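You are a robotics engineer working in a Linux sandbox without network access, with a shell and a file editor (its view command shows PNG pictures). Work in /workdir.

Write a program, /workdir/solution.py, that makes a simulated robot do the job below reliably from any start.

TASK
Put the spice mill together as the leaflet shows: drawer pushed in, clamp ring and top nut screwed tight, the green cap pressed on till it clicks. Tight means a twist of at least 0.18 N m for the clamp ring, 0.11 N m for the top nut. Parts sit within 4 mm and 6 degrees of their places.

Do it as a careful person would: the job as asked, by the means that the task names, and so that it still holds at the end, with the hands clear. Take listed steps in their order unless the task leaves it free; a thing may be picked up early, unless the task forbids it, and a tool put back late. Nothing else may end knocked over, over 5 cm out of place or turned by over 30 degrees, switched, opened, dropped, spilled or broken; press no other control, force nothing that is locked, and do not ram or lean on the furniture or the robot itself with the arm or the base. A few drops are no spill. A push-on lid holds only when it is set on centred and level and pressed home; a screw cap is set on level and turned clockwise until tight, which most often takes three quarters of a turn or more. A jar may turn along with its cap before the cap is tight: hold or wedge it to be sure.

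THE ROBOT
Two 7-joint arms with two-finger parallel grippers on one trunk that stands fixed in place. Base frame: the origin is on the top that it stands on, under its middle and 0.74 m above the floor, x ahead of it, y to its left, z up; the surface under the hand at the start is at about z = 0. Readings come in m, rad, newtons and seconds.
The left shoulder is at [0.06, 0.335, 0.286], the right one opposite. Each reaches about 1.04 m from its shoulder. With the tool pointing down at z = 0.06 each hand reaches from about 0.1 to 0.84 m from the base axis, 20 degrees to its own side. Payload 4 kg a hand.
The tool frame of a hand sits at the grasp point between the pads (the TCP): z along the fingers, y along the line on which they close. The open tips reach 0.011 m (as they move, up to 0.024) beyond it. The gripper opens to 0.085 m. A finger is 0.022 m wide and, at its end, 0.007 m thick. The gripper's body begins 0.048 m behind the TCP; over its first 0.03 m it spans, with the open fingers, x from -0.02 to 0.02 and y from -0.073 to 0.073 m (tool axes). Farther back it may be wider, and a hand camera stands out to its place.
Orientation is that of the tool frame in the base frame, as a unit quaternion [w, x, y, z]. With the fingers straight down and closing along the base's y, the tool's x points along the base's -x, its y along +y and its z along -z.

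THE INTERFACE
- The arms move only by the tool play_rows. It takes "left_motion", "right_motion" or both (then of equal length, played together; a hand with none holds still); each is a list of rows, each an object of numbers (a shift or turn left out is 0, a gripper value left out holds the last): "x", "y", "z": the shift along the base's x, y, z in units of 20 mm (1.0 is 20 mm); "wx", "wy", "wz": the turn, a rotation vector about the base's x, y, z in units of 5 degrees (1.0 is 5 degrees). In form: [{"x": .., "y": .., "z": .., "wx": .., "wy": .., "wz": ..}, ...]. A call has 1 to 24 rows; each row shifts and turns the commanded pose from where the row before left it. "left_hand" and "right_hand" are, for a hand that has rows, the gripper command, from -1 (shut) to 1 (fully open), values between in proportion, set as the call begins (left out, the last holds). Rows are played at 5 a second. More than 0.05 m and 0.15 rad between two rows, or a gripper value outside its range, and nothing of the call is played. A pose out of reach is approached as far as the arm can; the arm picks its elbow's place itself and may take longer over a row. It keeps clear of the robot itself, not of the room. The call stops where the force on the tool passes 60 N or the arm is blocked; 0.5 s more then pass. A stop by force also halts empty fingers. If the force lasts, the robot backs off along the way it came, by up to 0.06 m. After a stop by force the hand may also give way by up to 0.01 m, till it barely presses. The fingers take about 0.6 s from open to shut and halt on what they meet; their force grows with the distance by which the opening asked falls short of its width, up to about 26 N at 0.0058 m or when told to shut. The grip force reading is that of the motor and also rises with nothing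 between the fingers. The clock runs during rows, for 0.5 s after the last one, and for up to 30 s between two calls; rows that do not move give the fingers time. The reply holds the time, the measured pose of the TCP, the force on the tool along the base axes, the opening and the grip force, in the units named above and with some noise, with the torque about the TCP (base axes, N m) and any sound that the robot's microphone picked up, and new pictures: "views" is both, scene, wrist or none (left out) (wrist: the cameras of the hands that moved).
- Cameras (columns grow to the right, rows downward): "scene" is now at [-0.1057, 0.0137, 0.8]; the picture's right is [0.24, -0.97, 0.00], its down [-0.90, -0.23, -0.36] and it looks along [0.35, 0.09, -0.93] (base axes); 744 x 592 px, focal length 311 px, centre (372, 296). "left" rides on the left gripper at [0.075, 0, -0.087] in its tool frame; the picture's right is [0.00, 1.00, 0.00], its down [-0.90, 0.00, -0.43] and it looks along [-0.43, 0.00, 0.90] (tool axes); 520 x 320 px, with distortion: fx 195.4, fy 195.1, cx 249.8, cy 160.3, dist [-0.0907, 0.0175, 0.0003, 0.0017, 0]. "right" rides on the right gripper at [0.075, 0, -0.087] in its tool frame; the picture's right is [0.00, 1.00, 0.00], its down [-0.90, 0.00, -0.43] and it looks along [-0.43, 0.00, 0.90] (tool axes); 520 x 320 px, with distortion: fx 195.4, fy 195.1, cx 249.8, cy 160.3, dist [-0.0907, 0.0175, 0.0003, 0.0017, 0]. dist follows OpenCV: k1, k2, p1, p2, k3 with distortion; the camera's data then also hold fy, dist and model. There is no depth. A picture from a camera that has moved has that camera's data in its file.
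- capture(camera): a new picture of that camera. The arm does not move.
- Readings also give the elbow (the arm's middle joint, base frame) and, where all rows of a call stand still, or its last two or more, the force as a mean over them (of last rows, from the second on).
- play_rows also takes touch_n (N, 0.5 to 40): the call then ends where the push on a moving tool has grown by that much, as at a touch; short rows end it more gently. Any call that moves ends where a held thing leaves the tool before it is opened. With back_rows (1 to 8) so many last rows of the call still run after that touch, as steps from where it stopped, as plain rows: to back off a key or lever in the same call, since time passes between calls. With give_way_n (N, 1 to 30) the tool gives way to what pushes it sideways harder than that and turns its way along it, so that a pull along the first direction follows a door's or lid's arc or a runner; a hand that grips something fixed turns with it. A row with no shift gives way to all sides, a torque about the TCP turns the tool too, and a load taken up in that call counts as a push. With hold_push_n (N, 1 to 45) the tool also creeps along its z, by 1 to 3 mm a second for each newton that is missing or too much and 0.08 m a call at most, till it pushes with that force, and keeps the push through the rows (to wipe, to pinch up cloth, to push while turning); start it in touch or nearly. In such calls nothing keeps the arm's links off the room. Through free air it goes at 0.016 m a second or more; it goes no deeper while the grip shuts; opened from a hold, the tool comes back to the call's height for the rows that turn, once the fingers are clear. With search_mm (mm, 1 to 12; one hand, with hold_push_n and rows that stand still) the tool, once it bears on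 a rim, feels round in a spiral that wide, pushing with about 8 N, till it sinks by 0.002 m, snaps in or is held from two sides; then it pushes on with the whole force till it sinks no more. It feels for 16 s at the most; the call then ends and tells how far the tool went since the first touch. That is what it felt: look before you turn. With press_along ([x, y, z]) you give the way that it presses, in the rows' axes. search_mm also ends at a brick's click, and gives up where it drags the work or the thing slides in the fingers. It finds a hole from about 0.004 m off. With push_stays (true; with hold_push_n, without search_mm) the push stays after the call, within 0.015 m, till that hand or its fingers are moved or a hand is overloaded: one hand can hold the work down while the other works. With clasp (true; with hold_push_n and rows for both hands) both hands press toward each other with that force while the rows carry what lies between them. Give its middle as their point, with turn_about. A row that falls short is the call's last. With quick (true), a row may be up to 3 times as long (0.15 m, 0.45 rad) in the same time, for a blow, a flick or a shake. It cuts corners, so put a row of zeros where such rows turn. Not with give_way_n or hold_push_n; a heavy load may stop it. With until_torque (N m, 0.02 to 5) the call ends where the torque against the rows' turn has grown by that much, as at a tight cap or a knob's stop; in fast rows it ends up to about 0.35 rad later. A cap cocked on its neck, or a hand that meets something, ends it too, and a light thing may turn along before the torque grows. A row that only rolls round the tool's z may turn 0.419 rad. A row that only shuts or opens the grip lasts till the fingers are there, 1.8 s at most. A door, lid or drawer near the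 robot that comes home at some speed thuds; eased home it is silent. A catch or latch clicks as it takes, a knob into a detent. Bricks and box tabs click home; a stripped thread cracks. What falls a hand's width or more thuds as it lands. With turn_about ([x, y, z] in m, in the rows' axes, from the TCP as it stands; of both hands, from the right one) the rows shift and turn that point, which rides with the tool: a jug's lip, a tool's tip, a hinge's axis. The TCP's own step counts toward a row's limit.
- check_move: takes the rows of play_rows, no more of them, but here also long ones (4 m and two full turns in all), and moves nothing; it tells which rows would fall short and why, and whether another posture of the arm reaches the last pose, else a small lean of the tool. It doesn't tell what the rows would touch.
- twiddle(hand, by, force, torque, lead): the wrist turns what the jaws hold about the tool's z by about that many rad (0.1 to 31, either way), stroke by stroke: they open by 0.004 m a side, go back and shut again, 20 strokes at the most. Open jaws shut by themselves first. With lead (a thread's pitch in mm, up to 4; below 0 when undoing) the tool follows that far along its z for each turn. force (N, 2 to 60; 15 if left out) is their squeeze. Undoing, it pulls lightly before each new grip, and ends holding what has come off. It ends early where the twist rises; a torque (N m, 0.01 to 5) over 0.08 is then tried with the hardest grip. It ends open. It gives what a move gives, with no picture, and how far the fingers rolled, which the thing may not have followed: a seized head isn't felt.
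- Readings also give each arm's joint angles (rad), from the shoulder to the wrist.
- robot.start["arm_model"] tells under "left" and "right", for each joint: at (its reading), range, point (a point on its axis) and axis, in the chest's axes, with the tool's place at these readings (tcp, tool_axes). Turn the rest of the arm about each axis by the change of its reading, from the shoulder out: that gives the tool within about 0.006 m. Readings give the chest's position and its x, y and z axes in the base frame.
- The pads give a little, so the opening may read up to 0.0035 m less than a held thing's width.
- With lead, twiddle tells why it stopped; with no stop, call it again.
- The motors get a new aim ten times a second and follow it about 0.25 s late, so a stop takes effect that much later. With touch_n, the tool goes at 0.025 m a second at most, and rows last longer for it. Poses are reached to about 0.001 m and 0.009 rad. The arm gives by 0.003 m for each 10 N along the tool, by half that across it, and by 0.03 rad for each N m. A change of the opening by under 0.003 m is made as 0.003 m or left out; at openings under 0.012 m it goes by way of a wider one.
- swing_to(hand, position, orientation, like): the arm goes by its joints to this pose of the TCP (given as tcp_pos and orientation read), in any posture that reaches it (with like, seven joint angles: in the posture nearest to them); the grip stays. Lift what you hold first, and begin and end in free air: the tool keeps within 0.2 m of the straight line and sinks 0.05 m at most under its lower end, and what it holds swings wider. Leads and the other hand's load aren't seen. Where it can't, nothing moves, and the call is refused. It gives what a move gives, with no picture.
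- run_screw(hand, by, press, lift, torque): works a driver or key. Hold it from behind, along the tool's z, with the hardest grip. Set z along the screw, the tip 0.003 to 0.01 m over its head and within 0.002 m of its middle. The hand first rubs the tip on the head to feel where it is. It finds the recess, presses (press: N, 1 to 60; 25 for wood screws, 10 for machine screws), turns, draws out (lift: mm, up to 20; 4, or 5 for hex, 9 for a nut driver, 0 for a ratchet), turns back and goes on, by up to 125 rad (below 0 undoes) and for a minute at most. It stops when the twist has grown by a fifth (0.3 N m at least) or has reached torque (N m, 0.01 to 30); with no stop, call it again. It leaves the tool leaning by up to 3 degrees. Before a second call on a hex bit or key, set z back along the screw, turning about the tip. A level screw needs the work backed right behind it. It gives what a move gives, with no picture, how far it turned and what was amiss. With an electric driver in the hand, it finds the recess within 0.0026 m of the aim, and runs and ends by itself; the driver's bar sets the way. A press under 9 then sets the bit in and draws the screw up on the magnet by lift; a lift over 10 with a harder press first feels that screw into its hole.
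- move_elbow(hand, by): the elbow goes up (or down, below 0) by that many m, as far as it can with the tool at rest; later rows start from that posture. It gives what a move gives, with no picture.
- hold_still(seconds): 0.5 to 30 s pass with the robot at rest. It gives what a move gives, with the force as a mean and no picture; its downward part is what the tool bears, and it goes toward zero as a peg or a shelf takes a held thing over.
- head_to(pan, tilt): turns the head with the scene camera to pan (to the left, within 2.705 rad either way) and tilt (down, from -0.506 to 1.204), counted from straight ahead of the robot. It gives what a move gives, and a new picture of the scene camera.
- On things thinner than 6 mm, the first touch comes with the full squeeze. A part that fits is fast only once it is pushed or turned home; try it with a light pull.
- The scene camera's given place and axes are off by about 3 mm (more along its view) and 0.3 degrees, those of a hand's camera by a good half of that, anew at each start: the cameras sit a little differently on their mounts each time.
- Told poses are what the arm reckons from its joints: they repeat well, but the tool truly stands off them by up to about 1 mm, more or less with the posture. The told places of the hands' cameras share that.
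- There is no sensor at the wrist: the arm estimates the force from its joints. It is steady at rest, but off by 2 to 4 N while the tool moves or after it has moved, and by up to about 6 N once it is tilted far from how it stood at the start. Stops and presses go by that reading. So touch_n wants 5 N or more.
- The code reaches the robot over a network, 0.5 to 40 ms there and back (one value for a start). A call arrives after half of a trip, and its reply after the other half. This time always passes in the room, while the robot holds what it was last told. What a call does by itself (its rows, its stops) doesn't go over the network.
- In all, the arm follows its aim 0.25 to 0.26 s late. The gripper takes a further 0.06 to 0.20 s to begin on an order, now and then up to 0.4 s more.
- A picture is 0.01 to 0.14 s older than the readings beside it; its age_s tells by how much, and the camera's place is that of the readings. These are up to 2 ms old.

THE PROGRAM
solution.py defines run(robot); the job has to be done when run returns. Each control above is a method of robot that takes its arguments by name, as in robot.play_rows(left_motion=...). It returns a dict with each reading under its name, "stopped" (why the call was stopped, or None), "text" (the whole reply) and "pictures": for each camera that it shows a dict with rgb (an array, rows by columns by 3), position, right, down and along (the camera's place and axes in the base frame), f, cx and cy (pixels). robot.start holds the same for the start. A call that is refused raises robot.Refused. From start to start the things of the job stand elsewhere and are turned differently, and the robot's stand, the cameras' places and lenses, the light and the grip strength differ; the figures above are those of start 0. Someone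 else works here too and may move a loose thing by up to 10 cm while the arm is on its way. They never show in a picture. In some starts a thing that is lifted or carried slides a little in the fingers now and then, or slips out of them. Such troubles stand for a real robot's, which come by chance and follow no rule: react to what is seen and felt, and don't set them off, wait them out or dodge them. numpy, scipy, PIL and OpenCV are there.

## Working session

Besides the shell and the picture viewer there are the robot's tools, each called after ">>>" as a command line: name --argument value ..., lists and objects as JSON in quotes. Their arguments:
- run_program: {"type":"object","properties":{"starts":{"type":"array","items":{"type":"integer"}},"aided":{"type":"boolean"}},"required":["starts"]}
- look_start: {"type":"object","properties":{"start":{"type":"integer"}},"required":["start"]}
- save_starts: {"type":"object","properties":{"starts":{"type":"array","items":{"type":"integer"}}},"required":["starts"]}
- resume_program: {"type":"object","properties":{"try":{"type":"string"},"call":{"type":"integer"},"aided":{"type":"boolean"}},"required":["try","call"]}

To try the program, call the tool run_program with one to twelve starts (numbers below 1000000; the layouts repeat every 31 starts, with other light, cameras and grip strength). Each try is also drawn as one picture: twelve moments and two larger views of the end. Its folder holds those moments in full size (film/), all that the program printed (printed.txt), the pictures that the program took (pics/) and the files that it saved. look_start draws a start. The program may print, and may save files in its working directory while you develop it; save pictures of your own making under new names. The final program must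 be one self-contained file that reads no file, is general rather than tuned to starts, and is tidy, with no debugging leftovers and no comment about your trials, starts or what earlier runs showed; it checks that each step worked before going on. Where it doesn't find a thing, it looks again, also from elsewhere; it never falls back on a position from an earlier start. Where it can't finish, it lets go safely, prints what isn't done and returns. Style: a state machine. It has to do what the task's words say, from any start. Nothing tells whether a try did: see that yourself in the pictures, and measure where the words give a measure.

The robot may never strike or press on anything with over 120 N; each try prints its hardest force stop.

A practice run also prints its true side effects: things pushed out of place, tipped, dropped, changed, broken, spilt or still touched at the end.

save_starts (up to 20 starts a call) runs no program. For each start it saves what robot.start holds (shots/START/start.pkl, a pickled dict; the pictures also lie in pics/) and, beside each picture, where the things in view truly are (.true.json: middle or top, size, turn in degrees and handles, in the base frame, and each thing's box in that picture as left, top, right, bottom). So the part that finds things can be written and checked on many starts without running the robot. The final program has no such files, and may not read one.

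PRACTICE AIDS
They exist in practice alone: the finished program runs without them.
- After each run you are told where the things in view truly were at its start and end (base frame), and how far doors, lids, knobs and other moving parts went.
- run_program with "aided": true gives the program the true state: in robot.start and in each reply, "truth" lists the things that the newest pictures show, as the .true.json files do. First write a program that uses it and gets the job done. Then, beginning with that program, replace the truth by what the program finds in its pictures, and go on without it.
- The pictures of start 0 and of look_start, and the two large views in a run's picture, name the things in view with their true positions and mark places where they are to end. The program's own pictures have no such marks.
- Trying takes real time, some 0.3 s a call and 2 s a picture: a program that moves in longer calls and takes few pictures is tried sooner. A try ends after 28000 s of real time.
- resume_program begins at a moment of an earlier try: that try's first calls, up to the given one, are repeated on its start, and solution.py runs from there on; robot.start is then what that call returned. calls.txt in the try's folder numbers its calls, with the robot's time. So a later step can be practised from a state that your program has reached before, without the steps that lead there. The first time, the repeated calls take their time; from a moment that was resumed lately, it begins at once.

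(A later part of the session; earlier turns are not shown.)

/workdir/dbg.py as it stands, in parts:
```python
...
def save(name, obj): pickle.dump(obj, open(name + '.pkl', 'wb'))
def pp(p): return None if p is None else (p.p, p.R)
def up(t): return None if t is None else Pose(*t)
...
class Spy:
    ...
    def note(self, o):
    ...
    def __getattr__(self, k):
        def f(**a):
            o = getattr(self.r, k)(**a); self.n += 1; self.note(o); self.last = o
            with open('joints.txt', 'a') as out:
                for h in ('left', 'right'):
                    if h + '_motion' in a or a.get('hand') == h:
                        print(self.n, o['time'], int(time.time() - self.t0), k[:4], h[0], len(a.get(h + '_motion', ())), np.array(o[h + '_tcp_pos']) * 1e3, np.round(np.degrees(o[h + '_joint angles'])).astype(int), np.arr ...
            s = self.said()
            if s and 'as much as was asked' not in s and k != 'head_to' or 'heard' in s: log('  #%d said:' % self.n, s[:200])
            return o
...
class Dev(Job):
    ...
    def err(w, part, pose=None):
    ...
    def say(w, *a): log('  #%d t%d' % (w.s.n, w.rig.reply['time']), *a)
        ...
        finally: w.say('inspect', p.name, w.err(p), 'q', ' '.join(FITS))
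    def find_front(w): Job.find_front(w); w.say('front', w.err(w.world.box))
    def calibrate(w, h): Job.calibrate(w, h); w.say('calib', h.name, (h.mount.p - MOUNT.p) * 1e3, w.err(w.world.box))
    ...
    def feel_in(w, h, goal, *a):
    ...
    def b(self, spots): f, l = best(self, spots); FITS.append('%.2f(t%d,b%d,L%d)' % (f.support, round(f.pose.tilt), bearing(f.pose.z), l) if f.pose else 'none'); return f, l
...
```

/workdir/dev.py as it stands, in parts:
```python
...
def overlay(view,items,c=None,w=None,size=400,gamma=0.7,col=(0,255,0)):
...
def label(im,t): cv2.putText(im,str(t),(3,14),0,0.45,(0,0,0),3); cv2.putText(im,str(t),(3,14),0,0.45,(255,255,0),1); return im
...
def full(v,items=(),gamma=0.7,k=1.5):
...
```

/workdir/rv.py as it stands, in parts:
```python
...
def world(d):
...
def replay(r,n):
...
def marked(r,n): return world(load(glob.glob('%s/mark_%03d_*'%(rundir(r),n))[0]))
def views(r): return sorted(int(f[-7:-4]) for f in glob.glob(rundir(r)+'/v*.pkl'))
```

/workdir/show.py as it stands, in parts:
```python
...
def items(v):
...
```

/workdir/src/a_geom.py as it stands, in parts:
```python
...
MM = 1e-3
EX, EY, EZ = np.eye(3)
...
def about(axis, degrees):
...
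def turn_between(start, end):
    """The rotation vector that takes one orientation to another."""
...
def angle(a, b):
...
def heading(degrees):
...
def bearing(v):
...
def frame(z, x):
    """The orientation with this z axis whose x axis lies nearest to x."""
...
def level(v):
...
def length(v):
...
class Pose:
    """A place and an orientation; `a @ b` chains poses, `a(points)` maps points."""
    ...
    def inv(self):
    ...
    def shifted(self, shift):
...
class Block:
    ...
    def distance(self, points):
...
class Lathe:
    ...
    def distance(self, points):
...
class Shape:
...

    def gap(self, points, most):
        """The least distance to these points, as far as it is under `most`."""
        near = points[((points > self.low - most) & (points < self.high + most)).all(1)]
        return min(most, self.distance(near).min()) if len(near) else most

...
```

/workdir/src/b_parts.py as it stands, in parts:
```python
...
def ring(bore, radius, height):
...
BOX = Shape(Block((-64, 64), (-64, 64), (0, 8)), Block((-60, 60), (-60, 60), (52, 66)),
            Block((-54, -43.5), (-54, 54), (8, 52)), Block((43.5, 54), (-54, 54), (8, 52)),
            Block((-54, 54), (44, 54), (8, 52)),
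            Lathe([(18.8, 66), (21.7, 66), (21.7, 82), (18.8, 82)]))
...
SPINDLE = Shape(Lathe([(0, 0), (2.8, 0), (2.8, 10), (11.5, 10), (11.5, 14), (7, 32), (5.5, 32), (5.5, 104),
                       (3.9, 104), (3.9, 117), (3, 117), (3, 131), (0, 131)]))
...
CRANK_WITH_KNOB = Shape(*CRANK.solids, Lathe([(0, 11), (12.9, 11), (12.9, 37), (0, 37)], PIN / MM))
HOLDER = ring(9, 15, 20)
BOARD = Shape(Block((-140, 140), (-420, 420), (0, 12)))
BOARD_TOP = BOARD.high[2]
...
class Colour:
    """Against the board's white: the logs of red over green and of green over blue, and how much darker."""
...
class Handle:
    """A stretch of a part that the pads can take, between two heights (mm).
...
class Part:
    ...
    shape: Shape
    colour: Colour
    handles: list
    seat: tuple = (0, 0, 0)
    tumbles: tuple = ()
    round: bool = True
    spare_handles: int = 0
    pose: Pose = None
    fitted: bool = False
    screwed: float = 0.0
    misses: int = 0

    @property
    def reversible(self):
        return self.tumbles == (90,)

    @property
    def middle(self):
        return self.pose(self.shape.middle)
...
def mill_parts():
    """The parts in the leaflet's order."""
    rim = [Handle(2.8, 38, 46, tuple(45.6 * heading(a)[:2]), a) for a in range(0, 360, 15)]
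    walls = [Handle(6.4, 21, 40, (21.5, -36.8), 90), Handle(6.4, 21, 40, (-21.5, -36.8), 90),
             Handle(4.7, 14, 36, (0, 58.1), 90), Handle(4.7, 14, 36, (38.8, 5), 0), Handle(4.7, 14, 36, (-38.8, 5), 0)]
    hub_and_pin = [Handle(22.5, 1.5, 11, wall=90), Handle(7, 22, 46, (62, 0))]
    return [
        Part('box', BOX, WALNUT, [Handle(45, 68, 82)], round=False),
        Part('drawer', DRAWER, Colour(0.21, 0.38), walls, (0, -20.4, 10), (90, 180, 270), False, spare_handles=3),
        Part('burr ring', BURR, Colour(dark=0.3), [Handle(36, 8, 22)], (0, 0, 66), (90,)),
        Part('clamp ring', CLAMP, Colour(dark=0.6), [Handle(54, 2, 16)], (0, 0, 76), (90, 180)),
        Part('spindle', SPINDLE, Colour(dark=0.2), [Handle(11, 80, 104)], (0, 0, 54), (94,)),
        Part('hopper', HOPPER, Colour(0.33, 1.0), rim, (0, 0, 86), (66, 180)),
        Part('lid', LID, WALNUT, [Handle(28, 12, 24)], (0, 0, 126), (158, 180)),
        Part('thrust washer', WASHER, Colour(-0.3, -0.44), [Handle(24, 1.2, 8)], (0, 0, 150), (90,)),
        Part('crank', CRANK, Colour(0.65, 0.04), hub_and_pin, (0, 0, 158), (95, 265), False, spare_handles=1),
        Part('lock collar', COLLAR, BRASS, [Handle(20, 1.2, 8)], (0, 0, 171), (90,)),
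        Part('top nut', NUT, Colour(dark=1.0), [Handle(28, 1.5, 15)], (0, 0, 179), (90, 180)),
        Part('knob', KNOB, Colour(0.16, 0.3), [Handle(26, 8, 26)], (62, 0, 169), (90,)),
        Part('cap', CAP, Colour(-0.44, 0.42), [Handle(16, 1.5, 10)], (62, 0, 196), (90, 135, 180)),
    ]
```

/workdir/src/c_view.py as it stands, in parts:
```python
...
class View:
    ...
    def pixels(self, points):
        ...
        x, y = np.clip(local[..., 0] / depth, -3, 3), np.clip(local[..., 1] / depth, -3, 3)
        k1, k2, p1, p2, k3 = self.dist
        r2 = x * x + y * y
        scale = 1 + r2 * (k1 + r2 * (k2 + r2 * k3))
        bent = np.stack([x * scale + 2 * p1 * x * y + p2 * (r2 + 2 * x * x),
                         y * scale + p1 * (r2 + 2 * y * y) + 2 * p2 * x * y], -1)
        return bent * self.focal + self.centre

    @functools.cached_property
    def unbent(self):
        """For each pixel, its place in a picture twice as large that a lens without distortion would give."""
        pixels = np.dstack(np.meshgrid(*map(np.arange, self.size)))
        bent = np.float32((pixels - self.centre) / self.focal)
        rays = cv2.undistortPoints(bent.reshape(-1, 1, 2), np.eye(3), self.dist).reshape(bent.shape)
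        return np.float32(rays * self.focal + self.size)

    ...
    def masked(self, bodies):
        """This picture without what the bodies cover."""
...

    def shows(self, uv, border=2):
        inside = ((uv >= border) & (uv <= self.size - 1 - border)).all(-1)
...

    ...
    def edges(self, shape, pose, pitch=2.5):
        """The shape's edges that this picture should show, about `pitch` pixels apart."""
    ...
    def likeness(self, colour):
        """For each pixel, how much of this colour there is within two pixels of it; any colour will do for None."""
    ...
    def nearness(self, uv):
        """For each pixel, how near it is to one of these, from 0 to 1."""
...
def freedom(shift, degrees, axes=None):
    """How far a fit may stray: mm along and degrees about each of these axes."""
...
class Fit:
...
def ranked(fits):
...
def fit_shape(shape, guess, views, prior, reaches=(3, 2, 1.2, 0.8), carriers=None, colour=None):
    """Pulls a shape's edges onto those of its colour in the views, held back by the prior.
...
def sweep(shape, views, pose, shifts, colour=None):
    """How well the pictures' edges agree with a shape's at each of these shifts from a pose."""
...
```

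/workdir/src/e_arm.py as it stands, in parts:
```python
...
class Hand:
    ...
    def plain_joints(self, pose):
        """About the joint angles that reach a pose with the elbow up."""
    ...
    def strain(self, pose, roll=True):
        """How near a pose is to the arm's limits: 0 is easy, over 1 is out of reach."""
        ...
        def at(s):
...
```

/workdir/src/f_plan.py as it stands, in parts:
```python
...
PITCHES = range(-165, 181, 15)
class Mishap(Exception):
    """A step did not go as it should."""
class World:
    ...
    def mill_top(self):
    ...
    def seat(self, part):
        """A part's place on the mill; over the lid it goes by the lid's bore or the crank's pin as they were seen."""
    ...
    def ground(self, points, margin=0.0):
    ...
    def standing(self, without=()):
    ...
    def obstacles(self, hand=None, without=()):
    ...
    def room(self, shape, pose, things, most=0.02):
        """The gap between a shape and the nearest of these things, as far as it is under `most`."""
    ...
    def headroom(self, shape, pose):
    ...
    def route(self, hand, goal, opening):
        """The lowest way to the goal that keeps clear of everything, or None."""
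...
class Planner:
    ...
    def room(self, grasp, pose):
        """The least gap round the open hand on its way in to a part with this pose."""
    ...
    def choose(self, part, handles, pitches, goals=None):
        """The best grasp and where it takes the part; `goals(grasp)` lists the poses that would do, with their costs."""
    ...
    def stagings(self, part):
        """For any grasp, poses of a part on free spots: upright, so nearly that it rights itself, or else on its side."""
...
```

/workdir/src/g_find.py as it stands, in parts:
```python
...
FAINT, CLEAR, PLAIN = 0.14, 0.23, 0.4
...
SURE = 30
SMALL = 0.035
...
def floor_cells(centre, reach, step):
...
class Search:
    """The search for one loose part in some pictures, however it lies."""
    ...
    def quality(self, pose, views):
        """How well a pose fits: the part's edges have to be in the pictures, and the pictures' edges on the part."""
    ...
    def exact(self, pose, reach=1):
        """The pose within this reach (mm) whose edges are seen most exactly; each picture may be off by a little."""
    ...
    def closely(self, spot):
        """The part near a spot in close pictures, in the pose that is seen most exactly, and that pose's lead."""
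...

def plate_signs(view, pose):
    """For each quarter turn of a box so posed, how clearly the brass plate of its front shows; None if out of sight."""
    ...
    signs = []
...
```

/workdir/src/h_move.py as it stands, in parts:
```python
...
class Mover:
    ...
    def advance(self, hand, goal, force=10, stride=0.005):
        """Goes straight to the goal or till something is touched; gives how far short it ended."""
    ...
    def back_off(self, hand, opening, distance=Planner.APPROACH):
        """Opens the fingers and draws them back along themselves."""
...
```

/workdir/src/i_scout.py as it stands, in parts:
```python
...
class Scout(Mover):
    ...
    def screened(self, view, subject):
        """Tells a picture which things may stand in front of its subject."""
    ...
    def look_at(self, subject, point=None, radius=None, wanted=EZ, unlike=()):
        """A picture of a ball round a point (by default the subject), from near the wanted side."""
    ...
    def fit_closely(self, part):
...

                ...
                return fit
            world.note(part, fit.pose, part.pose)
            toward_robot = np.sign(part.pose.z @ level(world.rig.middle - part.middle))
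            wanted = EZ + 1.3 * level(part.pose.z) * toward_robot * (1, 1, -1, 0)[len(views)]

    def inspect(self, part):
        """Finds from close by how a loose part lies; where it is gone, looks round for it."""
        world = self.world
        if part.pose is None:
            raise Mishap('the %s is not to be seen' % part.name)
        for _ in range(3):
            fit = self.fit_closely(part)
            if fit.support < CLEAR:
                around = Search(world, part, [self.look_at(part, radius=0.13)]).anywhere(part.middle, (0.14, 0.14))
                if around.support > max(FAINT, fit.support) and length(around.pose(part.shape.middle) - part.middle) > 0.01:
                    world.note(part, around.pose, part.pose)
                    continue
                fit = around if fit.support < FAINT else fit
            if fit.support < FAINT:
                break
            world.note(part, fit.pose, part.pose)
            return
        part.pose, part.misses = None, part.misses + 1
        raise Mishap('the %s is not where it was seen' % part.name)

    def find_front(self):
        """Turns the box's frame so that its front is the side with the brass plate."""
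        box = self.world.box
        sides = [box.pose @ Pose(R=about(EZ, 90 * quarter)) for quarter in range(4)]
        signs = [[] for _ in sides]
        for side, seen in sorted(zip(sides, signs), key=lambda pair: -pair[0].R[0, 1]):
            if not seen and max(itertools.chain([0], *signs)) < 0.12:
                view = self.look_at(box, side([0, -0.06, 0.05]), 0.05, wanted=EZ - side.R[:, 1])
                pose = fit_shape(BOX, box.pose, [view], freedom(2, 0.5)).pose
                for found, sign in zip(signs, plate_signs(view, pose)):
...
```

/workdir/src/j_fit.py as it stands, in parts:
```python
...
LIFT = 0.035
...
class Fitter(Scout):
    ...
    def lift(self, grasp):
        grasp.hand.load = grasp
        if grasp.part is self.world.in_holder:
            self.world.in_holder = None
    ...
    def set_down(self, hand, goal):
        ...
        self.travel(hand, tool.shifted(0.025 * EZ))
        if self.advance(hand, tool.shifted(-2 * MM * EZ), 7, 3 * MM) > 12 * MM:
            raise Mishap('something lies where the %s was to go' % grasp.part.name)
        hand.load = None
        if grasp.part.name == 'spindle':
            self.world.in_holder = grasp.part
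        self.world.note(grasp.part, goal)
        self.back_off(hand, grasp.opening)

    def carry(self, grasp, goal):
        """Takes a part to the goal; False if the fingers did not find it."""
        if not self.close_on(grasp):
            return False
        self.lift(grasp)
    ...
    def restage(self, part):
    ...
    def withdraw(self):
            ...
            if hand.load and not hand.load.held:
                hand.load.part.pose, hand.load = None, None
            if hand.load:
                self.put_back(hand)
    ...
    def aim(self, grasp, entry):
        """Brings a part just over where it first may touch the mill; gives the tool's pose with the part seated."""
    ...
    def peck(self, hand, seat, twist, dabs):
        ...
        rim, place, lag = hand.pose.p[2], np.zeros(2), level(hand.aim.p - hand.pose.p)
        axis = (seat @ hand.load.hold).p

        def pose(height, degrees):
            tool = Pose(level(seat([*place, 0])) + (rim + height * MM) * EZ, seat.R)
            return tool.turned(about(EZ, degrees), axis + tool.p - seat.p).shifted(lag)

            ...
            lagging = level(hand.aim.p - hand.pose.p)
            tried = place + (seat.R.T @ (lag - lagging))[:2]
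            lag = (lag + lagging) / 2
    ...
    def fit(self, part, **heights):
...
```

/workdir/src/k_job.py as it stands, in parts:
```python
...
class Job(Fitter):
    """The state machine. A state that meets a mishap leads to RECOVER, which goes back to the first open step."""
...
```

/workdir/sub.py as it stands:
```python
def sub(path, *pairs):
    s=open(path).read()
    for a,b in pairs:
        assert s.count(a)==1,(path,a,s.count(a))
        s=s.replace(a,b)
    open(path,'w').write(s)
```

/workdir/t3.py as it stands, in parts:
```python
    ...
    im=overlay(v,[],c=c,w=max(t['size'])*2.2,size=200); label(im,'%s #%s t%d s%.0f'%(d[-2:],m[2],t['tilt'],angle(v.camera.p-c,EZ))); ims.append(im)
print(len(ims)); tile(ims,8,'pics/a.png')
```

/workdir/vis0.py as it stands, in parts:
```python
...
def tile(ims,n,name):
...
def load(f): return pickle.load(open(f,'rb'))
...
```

```bash
cd /workdir; grep -n "set_down spindle\|close_on spindle.*pitch [-1-9]" runs/*/log.txt | cut -c1-200; grep -B3 "left the tool" runs/*/log.txt | grep -v "^--\|RAISE" | cut -c1-170; cat > t.py <<'E'
from rv import *
ims=[]
for r,n in (('037_start17',261),('038_start19',187),('038_start19',185),('038_start19',167),('038_start19',171),('038_start18',283)):
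    try: w,v,h=replay(r,n)
    except Exception as e: print(n,e); continue
    ims.append(label(overlay(v,[(HOLDER,w.world.holder)],w=0.07,size=330),n))
tile(ims,3,'pics/a.png')
E
python3 t.py
```

```text
runs/029_start8/log.txt-STATE DRAWER call 79 t 242.5 real 373
runs/029_start8/log.txt-  #86 t260 inspect drawer at [211 419  32] tilt 0/0 err [ 0.5 -0.2  0. ] yaw 0.0 q 0.33(t0) 0.31(t0)
runs/029_start8/log.txt-  #89 t270 close_on drawer left pitch -15 open 19 now 4.8 True
runs/029_start8/log.txt:  #91 said: stopped in row 15 (left hand): the held thing left the tool; the commanded pose is now the measured one
runs/033_start70/log.txt-  #35 t100 inspect box at [191  52  53] tilt 0/0 err [ 2.5 -1.  -0. ] yaw 89.5 q 0.30(t0) 0.22(t0) 0.42(t0)
runs/033_start70/log.txt-  #40 t111 front at [191  52  53] tilt 0/0 err [ 2.5 -1.  -0. ] yaw -0.5
runs/033_start70/log.txt-  #44 t120 close_on box right pitch 0 open 59 now 44.7 True
runs/033_start70/log.txt:  #45 said: stopped in row 3 (right hand): the held thing left the tool; the commanded pose is now the measured one
runs/036_start126/log.txt-  #111 t291 inspect burr ring at [219 340  23] tilt 0/0 err [-1.2  0.2  0. ] q 0.29(t0,b102,L58) 0.28(t0,b37,L129)
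runs/036_start126/log.txt-  #116 t310 close_on burr ring right pitch 0 open 50 now 36.0 True
runs/036_start126/log.txt-  #117 t310 hold burr ring True seen [-0.2] change [-0.1  0.1 -0. ] [-0. -0.  0.] ['0.65/129'] at [219 340  23] tilt 0/0 err [-0.1  0.1  0. ]
runs/036_start126/log.txt:  #119 said: stopped in row 8 (right hand): the held thing left the tool; the commanded pose is now the measured one
runs/036_start133/log.txt-  #115 t280 inspect burr ring at [303 220  23] tilt 0/0 err [ 0.2 -0.5  0. ] q 0.36(t0,b178,L90) 0.38(t0,b155,L245)
runs/036_start133/log.txt-  #121 t302 close_on burr ring right pitch 0 open 50 now 34.7 True
runs/036_start133/log.txt-  #122 t303 hold burr ring True seen [0.1] change [ 0.1 -0.  -0. ] [ 0. -0.  0.] ['0.63/129'] at [304 221  23] tilt 0/0 err [-0.1 -0.5  0.1]
runs/036_start133/log.txt:  #123 said: stopped in row 3 (right hand): the held thing left the tool; the commanded pose is now the measured one
runs/036_start133/log.txt-  #241 t673 inspect hopper at [474 -99  35] tilt 0/0 err [-0.  -0.7 -0. ] q 0.43(t0,b86,L241) 0.52(t0,b114,L594)
runs/036_start133/log.txt-  #244 t681 close_on hopper left pitch 0 open 17 now 3.9 True
runs/036_start133/log.txt-  #245 t681 hold hopper True seen [0.] change [0.  0.2 0.1] [0.3 0.  0. ] ['0.53/357'] at [474 -99  35] tilt 0/0 err [ 0.8 -0.6 -0.1]
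runs/036_start133/log.txt:  #246 said: stopped in row 3 (left hand): the held thing left the tool; the commanded pose is now the measured one
runs/036_start133/log.txt-  #360 t927 inspect crank at [262 259  35] tilt 0/0 err [-0.3 -0.6 -0.2] yaw 0.2 q 0.42(t0,b-53,L24) 0.49(t0,b12,L69)
runs/036_start133/log.txt-  #365 t945 close_on crank right pitch 0 open 36 now 22.3 True
runs/036_start133/log.txt-  #366 t946 hold crank True seen [-0.2] change [-0.1 -0.  -0. ] [ 0.  -0.  -0.2] ['0.58/274'] at [262 259  35] tilt 0/0 err [-0.5 -0.7 -0.1] yaw
runs/036_start133/log.txt:  #368 said: stopped in row 4 (right hand): the held thing left the tool; the commanded pose is now the measured one
runs/036_start133/log.txt-  #507 t1420 inspect cap at [ 264 -264   19] tilt 0/0 err [-0.2 -0.4 -0.5] q 0.65(t0,b-75,L23) 0.67(t0,b-98,L84)
runs/036_start133/log.txt-  #512 t1431 close_on cap left pitch 0 open 30 now 15.6 True
runs/036_start133/log.txt-  #513 t1432 hold cap True seen [-1.3] change [-0.4  0.1 -0. ] [ 0.  0. -0.] ['0.44/40'] at [ 264 -264   19] tilt 0/0 err [ 0.2 -0.3 -0.4]
runs/036_start133/log.txt:  #515 said: heard: thud | stopped in row 24 (left hand): the held thing left the tool; the commanded pose is now the measured one
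runs/038_start19/log.txt-  #167 t515 inspect spindle at [389 322  78] tilt 0 q 0.33(t0,b-135,L46) 0.27(t0,b-145,L83)
runs/038_start19/log.txt-  #170 t524 close_on spindle left pitch 0 open 25 now 10.8 True
runs/038_start19/log.txt-  #171 t525 hold spindle True seen [1.4] change [ 0.4 -0.   0. ] [-0.  0. -0.] ['0.43/171'] at [388 322  78] tilt 0
runs/038_start19/log.txt:  #173 said: heard: thud | stopped in row 12 (left hand): the held thing left the tool; the commanded pose is now the measured one
```

View /workdir/pics/a.png

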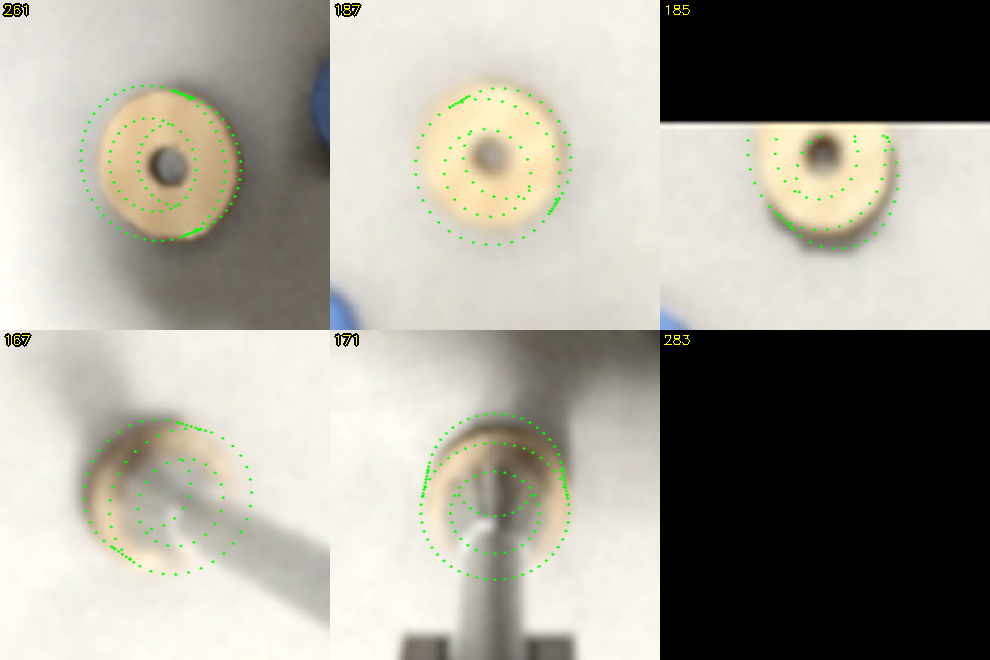

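```bash
cd /workdir; cp -r src bak/11; cat > t.py <<'E'
from rv import *
vs=[]
for n in views('038_start19'):
    if 180<n<250:
        w,v,h=replay('038_start19',n); H=w.world.holder
        uv=v.pixels(H.p)
        if v.shows(uv,15) and h.name=='left': vs.append(v)
print(len(vs), H.p)
for height in (8,9,10,11,12):
    o=[]
    for bore,r in ((3.3,14.5),(3.8,14.5),(4.3,14.5),(3.8,14),(3.8,15)):
        f=fit_shape(ring(bore,r,height),Pose([*H.p[:2],BOARD_TOP]),vs,freedom((3,3,0.05),0.05)); o.append('%.3f'%f.support)
    print(height,o,f.pose.p*1e3)
E
python3 t.py
```

```text
8 [0.4 0.3 0. ]
8 ['0.504', '0.529', '0.537', '0.495', '0.543'] [390.8 320.2  12. ]
9 ['0.526', '0.552', '0.562', '0.509', '0.572'] [390.6 320.   12. ]
10 ['0.541', '0.568', '0.580', '0.521', '0.590'] [390.4 319.9  12. ]
11 ['0.552', '0.576', '0.590', '0.533', '0.596'] [390.2 319.6  12. ]
12 ['0.549', '0.577', '0.586', '0.537', '0.594'] [390.  319.4  12. ]
```

```bash
cd /workdir; cat > t.py <<'E'
from sub import sub
sub('src/a_geom.py',
('''    def gap(self, points, most):''','''    @functools.cached_property
    def filling(self):
        """Points all through it, 2 mm apart."""
        points = np.stack(np.meshgrid(*map(np.arange, self.low, self.high + MM, [2 * MM] * 3)), -1).reshape(-1, 3)
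        return points[self.distance(points) < 0.6 * MM]

    def gap(self, points, most):'''))
sub('src/b_parts.py',
('HOLDER = ring(9, 15, 20)','HOLDER = ring(4.3, 15, 10)'),
("Colour(dark=0.2), [Handle(11, 80, 104)], (0, 0, 54), (94,)),","Colour(dark=0.2), shaft, (0, 0, 54), (94,), spare_handles=1),"),
("    hub_and_pin = [","    shaft = [Handle(11, 80, 104), Handle(11, 52, 76)]\n    hub_and_pin = ["),
("    fitted: bool = False\n","    fitted: bool = False\n    fell: bool = False\n"))
sub('src/c_view.py',
('''    def shows(self, uv''','''    def among(self, things):
        """This picture without the edges of these things, which may stand in front of what is looked for."""
        view = copy.copy(self)
        view.screens = things
        known = np.vstack([pose(view.edges(shape, pose, 1)[0]) for shape, pose in things])
        view.directions = self.directions * (1 - self.nearness(self.pixels(known)) ** 2)[..., None]
        return view

    def shows(self, uv'''))
sub('src/g_find.py',
('''def plate_signs(''','''class Perch(Search):
    """The search for a part that has fallen onto the mill or leans against it."""

    def __init__(self, world, part, views):
        super().__init__(world, part, [])
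        self.things = world.standing(without=[part])
        self.views = [view.among(self.things) for view in views]
        self.telling = {view: view.likeness(self.colour) * view.clear for view in self.views}

    def gap(self, pose):
        return self.world.room(self.shape, pose, self.things)

    def plausibility(self, pose):
        """The part touches something, and does not sink in."""
        astray = abs(min(self.gap(pose), self.world.headroom(self.shape, pose))) - 2 * MM
        return 1 / (1 + (max(0.0, astray) / (4 * MM)) ** 2)

    def relief(self, cells, things):
        """For each cell, the height of the ground with these things on it."""
        heights = self.world.ground(cells)
        points = np.vstack([pose(shape.filling) for shape, pose in things])
        index = np.round((points - cells[0, 0])[:, :2] / self.CELL).astype(int)
        inside = ((index >= 0) & (index < heights.shape)).all(1)
        np.maximum.at(heights, tuple(index[inside].T), points[inside, 2])
        return heights

    def orientations(self):
        """The ways in which the part may be turned, each with the way that it leans."""
        step = 15 if self.shape.radius < SMALL else 7.5
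        tilts = np.arange(0, 181, step) if self.part.round else np.arange(-60, 61, step)
        for tilt, roll in itertools.product(tilts, (0,) if self.part.round else (0, *self.part.tumbles)):
            for yaw in np.arange(0, 360, 360 if self.part.round and not tilt % 180 else step):
                yield about(EZ, yaw) @ about(EY, tilt) @ about(EX, roll), heading(yaw)

    def borne(self, R, lean, cells, relief):
        """Places for the middle of the part, so turned, at which both its ends bear on the relief."""
        body = (self.shape.filling - self.shape.middle) @ R.T
        half = int(self.shape.radius / self.CELL) + 2
        index = half - np.round(body[:, :2] / self.CELL).astype(int)
        heights = []
        for end in (body @ lean > 0, body @ lean <= 0):
            depth = np.full((2 * half + 1, 2 * half + 1), -1.0)
            np.maximum.at(depth, tuple(index[end].T), -body[end, 2])
            heights.append(ndimage.grey_dilation(relief, footprint=depth > -1, structure=depth))
        even = np.abs(heights[0] - heights[1]) < 1.5 * MM + 0.06 * self.shape.radius
        return (cells + np.mean(heights, axis=0)[..., None] * EZ)[even]

    def around(self, centre, reach):
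        """The best fit of the part with its middle within this reach of a place."""
        cells = floor_cells(centre, [reach + self.shape.radius] * 2, self.CELL)
        lower = [(shape, pose) for shape, pose in self.things if pose.p[2] < BOARD_TOP + BOX.high[2]]
        reliefs = [self.relief(cells, things) for things in [self.things] + [lower] * (len(lower) < len(self.things))]
        unscreened = [view.masked([]) for view in self.views]
        guesses = []
        for R, lean in self.orientations():
            places = np.vstack([self.borne(R, lean, cells, relief) for relief in reliefs])
            places = places[np.linalg.norm(level(places - centre), axis=1) < reach]
            if len(places):
                pose = Pose(centre - R @ self.shape.middle, R)
                scores = sweep(self.shape, unscreened, pose, places - centre, self.colour)
                guesses.append(Fit(pose.shifted(places[np.argmax(scores)] - centre), scores.max()))
        poses = [fit_shape(self.shape, guess.pose, self.views, freedom(4, 8)).pose for guess in ranked(guesses)[:30]]
        fits = ranked(Fit(pose, self.quality(pose, self.views)) for pose in poses)
        return max((fit for fit in fits if fit.support >= 0.6 * fits[0].support),
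                   key=lambda fit: self.exact(fit.pose).support, default=Fit(None))


def plate_signs('''))
E
python3 t.py; cat > t2.py <<'E'
from rv import *
def go1(ns,centre,reach,name='spindle',run='038_start19'):
    R=[replay(run,n) for n in ns]; w=R[-1][0]; p=w.world.parts[name]; vs=[r[1] for r in R]
    t=time.time(); S=Perch(w.world,p,vs); f=S.around(centre if centre is not None else w.world.box.pose(.05*EZ),reach)
    print(ns,'%.0fs'%(time.time()-t),'q%.2f'%f.support,'ex%.0f'%S.exact(f.pose).support,f.pose(p.shape.middle)*1e3,'tilt %.1f b%.1f'%(f.pose.tilt,bearing(f.pose.z)),'gap %.1f head %.1f'%(S.gap(f.pose)*1e3,w.world.headroom(p.shape,f.pose)*1e3),flush=True)
    save('/tmp/pose',pp(f.pose))
    return [label(overlay(v,[(p.shape,f.pose)],size=300,w=max(.08,2.5*p.shape.radius)),v.name) for v in S.views]
if sys.argv[1]=='a':
    tile(go1([178,187,192],None,.15)+go1([209,218,221],None,.15),3,'pics/a.png')
else:
    tile(go1([204,259,263],np.array([.31,.17,.05]),.015)+go1([306,308,272],np.array([.31,.17,.05]),.015),3,'pics/b.png')
E
./both t2.py a b; python3 -c "
from PIL import Image; import numpy as np
Image.fromarray(np.hstack([np.array(Image.open('/workdir/pics/%s.png'%k)) for k in 'ab'])).save('/workdir/pics/c.png')"
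```

```text
[178, 187, 192] 52s q0.22 ex37 [308.7 170.4  49.8] tilt 55.5 b-115.4 gap -1.0 head -3.0
[209, 218, 221] 52s q0.21 ex129 [307.3 168.9  49.1] tilt 56.1 b-117.4 gap -2.5 head -3.4
[204, 259, 263] 24s q0.15 ex93 [307.  168.4  54.2] tilt 53.8 b-117.0 gap 1.8 head 0.1
[306, 308, 272] 25s q0.16 ex135 [307.2 167.8  53.3] tilt 53.9 b-117.6 gap 0.8 head -0.7
```

View /workdir/pics/c.png

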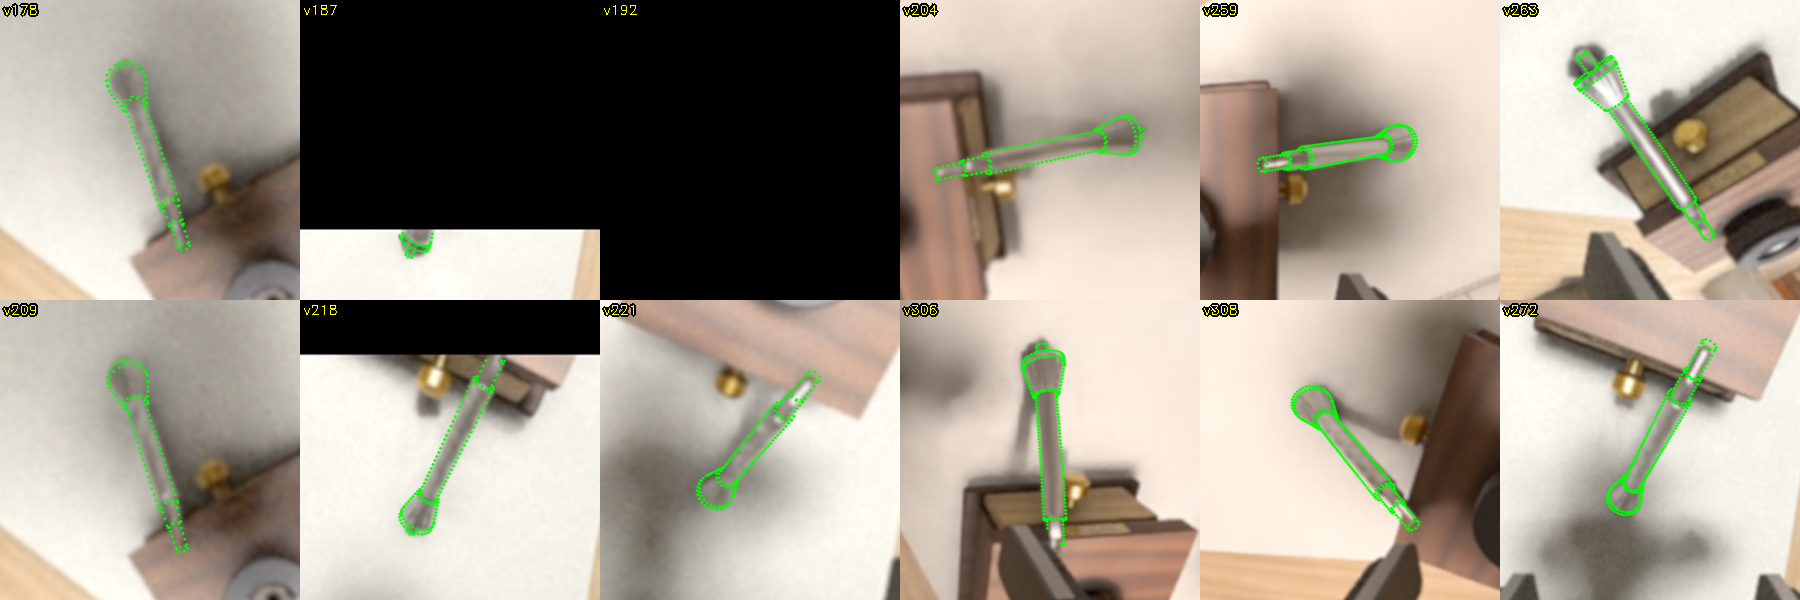

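```bash
cd /workdir; cat > t.py <<'E'
from sub import sub
sub('src/i_scout.py',
('''    def inspect(self, part):
        """Finds from close by how a loose part lies; where it is gone, looks round for it."""
        world = self.world
        if part.pose is None:
            raise Mishap('the %s is not to be seen' % part.name)
        for _ in range(3):
''','''    def see_lying(self, part):
        """Finds from close by how a part lies on the board or the table; where it is gone, looks round for it."""
        world = self.world
        for _ in range(3 if part.pose else 0):
'''),
('''            world.note(part, fit.pose, part.pose)
            return
        part.pose, part.misses = None, part.misses + 1
        raise Mishap('the %s is not where it was seen' % part.name)
''','''            world.note(part, fit.pose, part.pose)
            return True
        return False

    def see_perched(self, part):
        """Looks from all sides whether a part lies on the mill or leans against it."""
        world = self.world
        subject, centre = world.box, level(world.box.pose.p) + 0.55 * world.mill_top() * EZ
        wide = 0.085 + part.shape.radius
        for radius, reach in ((wide, wide), (part.shape.radius, 0.015)):
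            views = []
            for side in (0, 120, 240):
                views.append(self.look_at(subject, centre, radius, EZ + 0.4 * heading(side), views))
            search = Perch(world, part, views)
            fit = search.around(centre, reach)
            if fit.support < FAINT / 2:
                return False
            subject, centre = part, fit.pose(part.shape.middle)
        if search.exact(fit.pose).support < SURE:
            return False
        world.note(part, fit.pose)
        return search.gap(fit.pose) < 4 * MM or self.see_lying(part)

    def inspect(self, part):
        """Finds how a loose part lies; one that slipped out of the fingers may also have ended up on the mill."""
        box, ways = self.world.box, [self.see_lying]
        if part.fell and box.fitted:
            elsewhere = part.pose and length(level(part.middle - box.pose.p)) > 0.1 + part.shape.radius
            ways.insert(1 if elsewhere else 0, self.see_perched)
        if not any(see(part) for see in ways):
            part.pose, part.misses = None, part.misses + 1
            raise Mishap('the %s is not to be found' % part.name)
'''))
sub('src/j_fit.py',
('''        grasp.hand.load = grasp
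        if grasp.part''','''        grasp.hand.load, grasp.part.fell = grasp, False
        if grasp.part'''),
('''        if self.advance(hand, tool.shifted(-2 * MM * EZ), 7, 3 * MM) > 12 * MM:
            raise Mishap('something lies where the %s was to go' % grasp.part.name)
        hand.load = None
        if grasp.part.name == 'spindle':
            self.world.in_holder = grasp.part
        self.world.note(grasp.part, goal)
        self.back_off(hand, grasp.opening)
''','''        if grasp.part.name == 'spindle':
            self.feel_in(hand, tool, 5.5 * MM, 0, 40)
            self.world.in_holder = grasp.part if hand.pose.p[2] < tool.p[2] + 5.5 * MM else None
        elif self.advance(hand, tool.shifted(-2 * MM * EZ), 7, 3 * MM) > 12 * MM:
            raise Mishap('something lies where the %s was to go' % grasp.part.name)
        hand.load = None
        self.world.note(grasp.part, goal)
        self.back_off(hand, grasp.opening)
'''),
('''                hand.load.part.pose, hand.load = None, None
''','''                hand.load.part.pose, hand.load.part.fell, hand.load = None, True, None
'''),
('''        axis = (seat @ hand.load.hold).p

        def pose(height, degrees):
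            tool = Pose(level(seat([*place, 0])) + (rim + height * MM) * EZ, seat.R)
''','''        axis, floor = (seat @ hand.load.hold).p, Pose(level(seat.p), frame(-EZ, seat.R[:, 0]))

        def pose(height, degrees):
            tool = Pose(floor([*place, 0]) + (rim + height * MM) * EZ, seat.R)
'''),
('(seat.R.T @ (lag - lagging))','(floor.R.T @ (lag - lagging))'))
sub('dbg.py',
("    def find_front(w)","    def see_perched(w, p):\n        r = Job.see_perched(w, p); w.say('perched', p.name, r, w.err(p)); return r\n    def find_front(w)"))
E
python3 t.py; cat fake.py | head -60; cat mc.py | head -70
```

```text
"""kinematic stand-in: checks that code runs (no pictures)"""
import sys,pickle,numpy as np,json,time
exec(compile(open('solution.py').read(),'solution.py','exec'))
class Fake:
    class Refused(Exception): pass
    def __init__(s,n):
        s.start=pickle.load(open(f'shots/{n}/start.pkl','rb')); T={}
        for c in ['scene','left','right']:
            for t in json.load(open(f'shots/{n}/pics/000_{c}.true.json'))['things']: T[t['name']]=t
        s.start['truth']=list(T.values())
if __name__=='__main__':
    for n in range(16):
        w=Worker(Spy(Fake(n))); from_truth(w)
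        for h in w.rig.hands: h.pose=h.aim=w.resting_pose(h)
        t=time.time(); site,bl=w.planner.site(); print(n,site.p,round(site.yaw),site is w.world.box.pose,[b.name for b in bl],round(time.time()-t,1))
"""planner Monte Carlo: python3 mc.py seed count names"""
from rv import *
def chain(W,P,p):
    o=[]
    for k in range(5):
        g=P.choose(p,p.fitting_handles,[0],None)[0] if p.pose.tilt<2 else None
        if g: return o
        g2,goal=P.choose(p,p.handles,PITCHES,P.stagings(p))
        if not g2:
            b,l,p.pose=p.bundled(),p.pose,None; within=b.pose.inv@l
            g3,goal=P.choose(b,b.handles,PITCHES,P.stagings(b))
            if not g3: return o+['NONE']
            o.append('PLUCK %s%d>%d'%(g3.hand.name[0],g3.pitch,round(goal.tilt))); W.note(p,goal@within); continue
        o.append('%s%d>%d'%(g2.hand.name[0],g2.pitch,round(goal.tilt)))
        if goal.tilt<40 and p.round: goal=Pose([*goal(p.shape.middle)[:2],float(W.ground(goal.p))])
        W.note(p,goal)
    return o+['LOOP']
HARD=True
def case(rng,names):
    w=marked('036_start126',450); W=w.world
    for h in w.rig.hands: h.pose=h.aim=h.rest
    for p in W.parts.values():
        if not p.fitted: p.pose=None
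    d=np.array([rng.choice([0,0.05]),rng.choice([-0.25,-0.1,-0.05,0,0.05]),0])
    W.board=W.board.shifted(d); W.clutter=Shape(*[Block(*((b.span+d[:,None])/MM)) for b in W.clutter.solids])
    for k in ('leaflet','holder'): W.fixtures[k]=(W.fixtures[k][0],W.fixtures[k][1].shifted(d))
    p=W.parts[rng.choice(names)]; p.fitted=False; p.pose=None
    for q in list(W.parts.values())[list(W.parts).index(p.name):]: q.fitted=False; q.pose=None
    while True:
        spot=np.array([rng.uniform(0.09,0.21),W.board.p[1]+rng.uniform(-0.47,0.3),0])
        if HARD:
            spot=np.array([rng.uniform(0.08,0.2),rng.choice([-1,1])*rng.uniform(0.22,0.42),0])
            if rng.random()<0.5: spot[0]=W.board.p[0]-0.14-rng.uniform(0.8,1.6)*p.shape.radius
        tilt=rng.choice([0,90]+list(p.tumbles)) if p.name in('cap','top nut','knob','burr ring') else 0
        if abs(W.inside_board(spot))<p.shape.radius*0.7 and p.round: continue
        R=about(EZ,rng.uniform(0,360))@about(EX,tilt); pose=Pose(spot-R@p.shape.middle,R); pose=pose.shifted(-W.headroom(p.shape,pose)*EZ)
        if W.inside_board(spot)<0 and pose(p.shape.points)[:,2].min()>0.002: continue
        if W.room(p.shape,pose,W.obstacles())>0.005: break
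    W.note(p,pose); return w,p
NAMES_=['cap','top nut','knob','burr ring','crank','lock collar','clamp ring','cap','top nut','knob']
if __name__=='__main__':
    for k in eval(sys.argv[1]):
        w,p=case(np.random.default_rng(k),NAMES_); t0=time.time(); at=np.round(p.middle*1e3); t=p.pose.tilt; b=bearing(p.pose.z) if t>1 else p.pose.yaw
        print(k,p.name,at,'tilt %.0f b %.0f edge %.0f'%(t,b,w.world.inside_board(p.middle)*1e3),chain(w.world,w.planner,p),'%.0fs'%(time.time()-t0),flush=True)
```

```bash
cd /workdir; cat > t3.py <<'E'
from rv import *
def plan(w,p,tag):
    W=w.world; P=w.planner; t=time.time()
    for h in w.rig.hands: h.pose=h.aim=h.rest; h.load=None; h.joints=h.plain_joints(h.rest)
    g=P.choose(p,p.fitting_handles,[0],None)[0] if p.pose.tilt<2 else None
    if g: print(tag,'direct',g.hand.name,flush=True); return
    g,goal=P.choose(p,p.handles,PITCHES,P.stagings(p))
    if not g: print(tag,'NO GRASP %.0fs'%(time.time()-t),flush=True); return
    h=g.hand; tool=g.tool(p.pose); pre=tool.shifted(-.045*tool.z); r1=W.route(h,pre,g.opening)
    h.aim=h.pose=tool.shifted(LIFT*EZ); h.load=g; h.joints=h.plain_joints(h.aim); r2=W.route(h,g.tool(goal).shifted(.025*EZ),g.width); h.load=None
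    print(tag,h.name,'handle',g.handle.low,'pitch',g.pitch,'lean %.0f>%.0f'%(angle(tool.z,-EZ),angle(g.tool(goal).z,-EZ)),'routes',r1 and len(r1),r2 and (len(r2),round(max(h.strain(x) for x in r2),2)),'%.0fs'%(time.time()-t),flush=True)
if sys.argv[1]=='a':
    w=marked('038_start19',200); p=w.world.parts['spindle']; p.pose=up(load('/tmp/pose')); plan(w,p,'leaning')
    rng=np.random.default_rng(0)
    for k in range(10):
        while True:
            R=about(EZ,rng.uniform(0,360))@about(EX,94); spot=np.array([rng.uniform(.24,.44),rng.uniform(.1,.35),0]); pose=Pose(spot-R@SPINDLE.middle,R); pose=pose.shifted(-w.world.headroom(SPINDLE,pose)*EZ)
            if w.world.room(SPINDLE,pose,w.world.obstacles(without=[p]))>.002: break
        p.pose=pose; plan(w,p,'lying %s b%.0f'%(spot*1e3,bearing(pose.z)))
    w=marked('038_start18',301)
    for name,xy,z,tilt in (('top nut',(.033,0),136,0),('top nut',(-.03,.01),136,90),('cap',(0,.03),136,90),('cap',(.05,.05),66,0),('knob',(-.047,.047),66,90)):
        p=w.world.parts[name]; old=p.pose; R=about(EZ,30)@about(EX,tilt); spot=w.world.box.pose([*xy,0])
        p.pose=Pose(level(spot-R@p.shape.middle)+EZ*(BOARD_TOP+z*MM-(p.shape.points@R[2]).min()),R); plan(w,p,'%s %s %d t%d'%(name,xy,z,tilt)); p.pose=old
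else:
    for r,ns in (('037_start16',(169,171)),('037_start17',(191,195)),('038_start18',(176,178)),('038_start19',(165,167))):
        ns=[n for n in views(r) if n<=ns[1]][-2:]
        R=[replay(r,n) for n in ns]; w=R[0][0]; p=w.world.parts['spindle']; vs=[w.screened(x[1],p) for x in R]
        for k in (1,2):
            f,l=Search(w.world,p,vs[:k]).closely(p.middle); print(r,k,'q%.2f L%d'%(f.support,l),f.pose(p.shape.middle)*1e3,'tilt %.1f'%f.pose.tilt,flush=True)
    for r,ns,names in (('038_start18',(299,301,340),('cap','knob')),('038_start18',(299,301,291),('top nut',))):
        R=[replay(r,n) for n in ns]; w=R[1][0]
        for name in names:
            p=w.world.parts[name]; p.pose=None; t=time.time(); S=Perch(w.world,p,[x[1] for x in R]); f=S.around(level(w.world.box.pose.p)+.11*EZ,.085+p.shape.radius)
            print('absent',name,'q%.2f'%f.support,f.pose and ('ex%.0f'%S.exact(f.pose).support,w.world.box.pose.inv(f.pose.p)*1e3),'%.0fs'%(time.time()-t),flush=True)
    R=[replay('038_start18',n) for n in (366,368,376)]; R=[replay('038_start18',n) for n in (432,434,422)][:2]; w=R[1][0]; p=w.world.parts['cap']; true=p.pose; p.pose=None; p.fitted=False
    S=Perch(w.world,p,[x[1] for x in R]); f=S.around(level(w.world.box.pose.p)+.11*EZ,.085+p.shape.radius); print('present cap q%.2f'%f.support,'ex%.0f'%S.exact(f.pose).support,(f.pose(p.shape.middle)-true(p.shape.middle))*1e3,f.pose.tilt)
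E
./both t3.py a b
```

```text
Traceback (most recent call last):
  File "/workdir/t3.py", line 13, in <module>
    w=marked('038_start19',200); p=w.world.parts['spindle']; p.pose=up(load('/tmp/pose')); plan(w,p,'leaning')
                                                                       ~~~~^^^^^^^^^^^^^
  File "/workdir/vis0.py", line 41, in load
    def load(f): return pickle.load(open(f,'rb'))
                                    ~~~~^^^^^^^^
FileNotFoundError: [Errno 2] No such file or directory: '/tmp/pose'
037_start16 1 q0.34 L78 [389.7 271.5  77.5] tilt 0.0
037_start16 2 q0.36 L135 [390.  270.8  77.5] tilt 0.0
037_start17 1 q0.33 L66 [389.9 270.8  77.5] tilt 0.0
037_start17 2 q0.36 L127 [389.3 270.6  77.5] tilt 0.0
038_start18 1 q0.26 L30 [389.6 318.8  77.5] tilt 2.6
038_start18 2 q0.35 L107 [389.5 319.3  77.5] tilt 0.0
038_start19 1 q0.36 L69 [388.2 322.3  78.1] tilt 2.8
038_start19 2 q0.31 L106 [388.8 321.5  77.5] tilt 0.0
absent cap q0.00 ('ex-18', array([-87.2, -34. ,   7.9])) 21s
absent knob q0.17 ('ex-31', array([-105.3,  -21.6,   17.2])) 22s
absent top nut q0.04 ('ex-18', array([-29.8,  44.5,  78.3])) 18s
present cap q0.36 ex-8 [-0.  -0.6  1.5] 3.7272605086024817
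```

```bash
cd /workdir; python3 - <<'E'
from sub import sub
sub('src/i_scout.py',("        if search.exact(fit.pose).support < SURE:\n","        if fit.support < CLEAR and search.exact(fit.pose).support < SURE:\n"))
sub('t3.py',("'/tmp/pose'","'/tmp/pose.pkl'"))
E
cat > t4.py <<'E'
"""dry run of the spindle's recovery with a stand-in robot that follows its rows and shows kept pictures"""
from rv import *
w=marked('038_start19',200); W=w.world; p=W.parts['spindle']; p.fell=True; rig=w.rig
pool=[replay('038_start19',n)[1] for n in (178,209,221,204,259,263)]
for h in rig.hands: h.pose=h.aim=h.rest; h.joints=h.plain_joints(h.rest)
def play(ways,grips=None,**o):
    for h,way in ways.items():
        for t in way:
            assert length(t.p-h.aim.p)<=.0501 and length(turn_between(t.R,h.aim.R))<.151
            h.aim=h.pose=t
            if h.load and not state['in']:
                foot=(t@h.load.hold).p
                if length(level(foot-W.holder.p))<.014 and foot[2]<.0225:
                    if length(level(foot-W.holder.p)-[.0025,.001,0])<.0012: state['in']=True
                    else:
                        h.pose=t.shifted((.0225-foot[2])*EZ)
                        if 'touch_n' in o and foot[2]<.021: return 'as much as was asked'
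            if h.load and state['in']:
                foot=(t@h.load.hold).p; h.pose=t.shifted(max(0,.0125-foot[2])*EZ)
        h.joints=h.plain_joints(h.pose)
        if grips and grips.get(h) is not None: h.opening=max(grips[h],.0108 if grips[h]==0 else 0)
        print('  play',h.name,len(way),np.round(h.pose.p*1e3),np.round(h.pose.z,2),round(h.strain(h.pose),2))
state={'in':False}
rig.play=play; rig.swing=lambda h,g: play({h:[g]}); rig.look=lambda h: pool.pop(0)
t=time.time(); w.inspect(p); print(time.time()-t)
w.restage(p); print(W.in_holder is p, p.pose.p, p.fell)
E
(OMP_NUM_THREADS=1 python3 t4.py > /tmp/o3 2>&1 &); OMP_NUM_THREADS=1 python3 t3.py a; sleep 45; cat /tmp/o3
```

```text
leaning left handle 52 pitch -60 lean 4>60 routes 14 (14, 0.0) 2s
lying [385.9 235.9   0. ] b128 left handle 80 pitch 90 lean 4>90 routes 15 (38, 0.98) 1s
lying [403.2 100.7   0. ] b-113 NO GRASP 1s
lying [246.7 282.4   0. ] b-141 right handle 52 pitch 60 lean 34>60 routes 36 (26, 1.05) 1s
lying [412.6 235.4   0. ] b-27 left handle 80 pitch 90 lean 4>90 routes 15 (21, 0.61) 1s
lying [374.1 261.8   0. ] b-45 left handle 80 pitch 90 lean 4>90 routes 14 (21, 0.61) 1s
lying [316.7 349.3   0. ] b132 left handle 52 pitch -30 lean 64>30 routes 20 (24, np.float64(1.25)) 2s
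lying [345.1 177.6   0. ] b170 right handle 80 pitch 75 lean 19>75 routes 33 (25, 0.17) 1s
lying [307.6 197.9   0. ] b124 right handle 52 pitch 75 lean 19>75 routes 41 (18, np.float64(0.31)) 1s
lying [285.4 255.8   0. ] b-130 right handle 80 pitch -75 lean 19>75 routes 32 (27, 0.99) 1s
lying [270.1 212.6   0. ] b31 left handle 52 pitch 75 lean 19>75 routes 14 (27, 0.58) 1s
top nut (0.033, 0) 136 t0 NO GRASP 5s
top nut (-0.03, 0.01) 136 t90 left handle 1.5 pitch 90 lean 0>60 routes 15 (18, 0.0) 2s
cap (0, 0.03) 136 t90 NO GRASP 1s
cap (0.05, 0.05) 66 t0 NO GRASP 6s
knob (-0.047, 0.047) 66 t90 NO GRASP 1s
```

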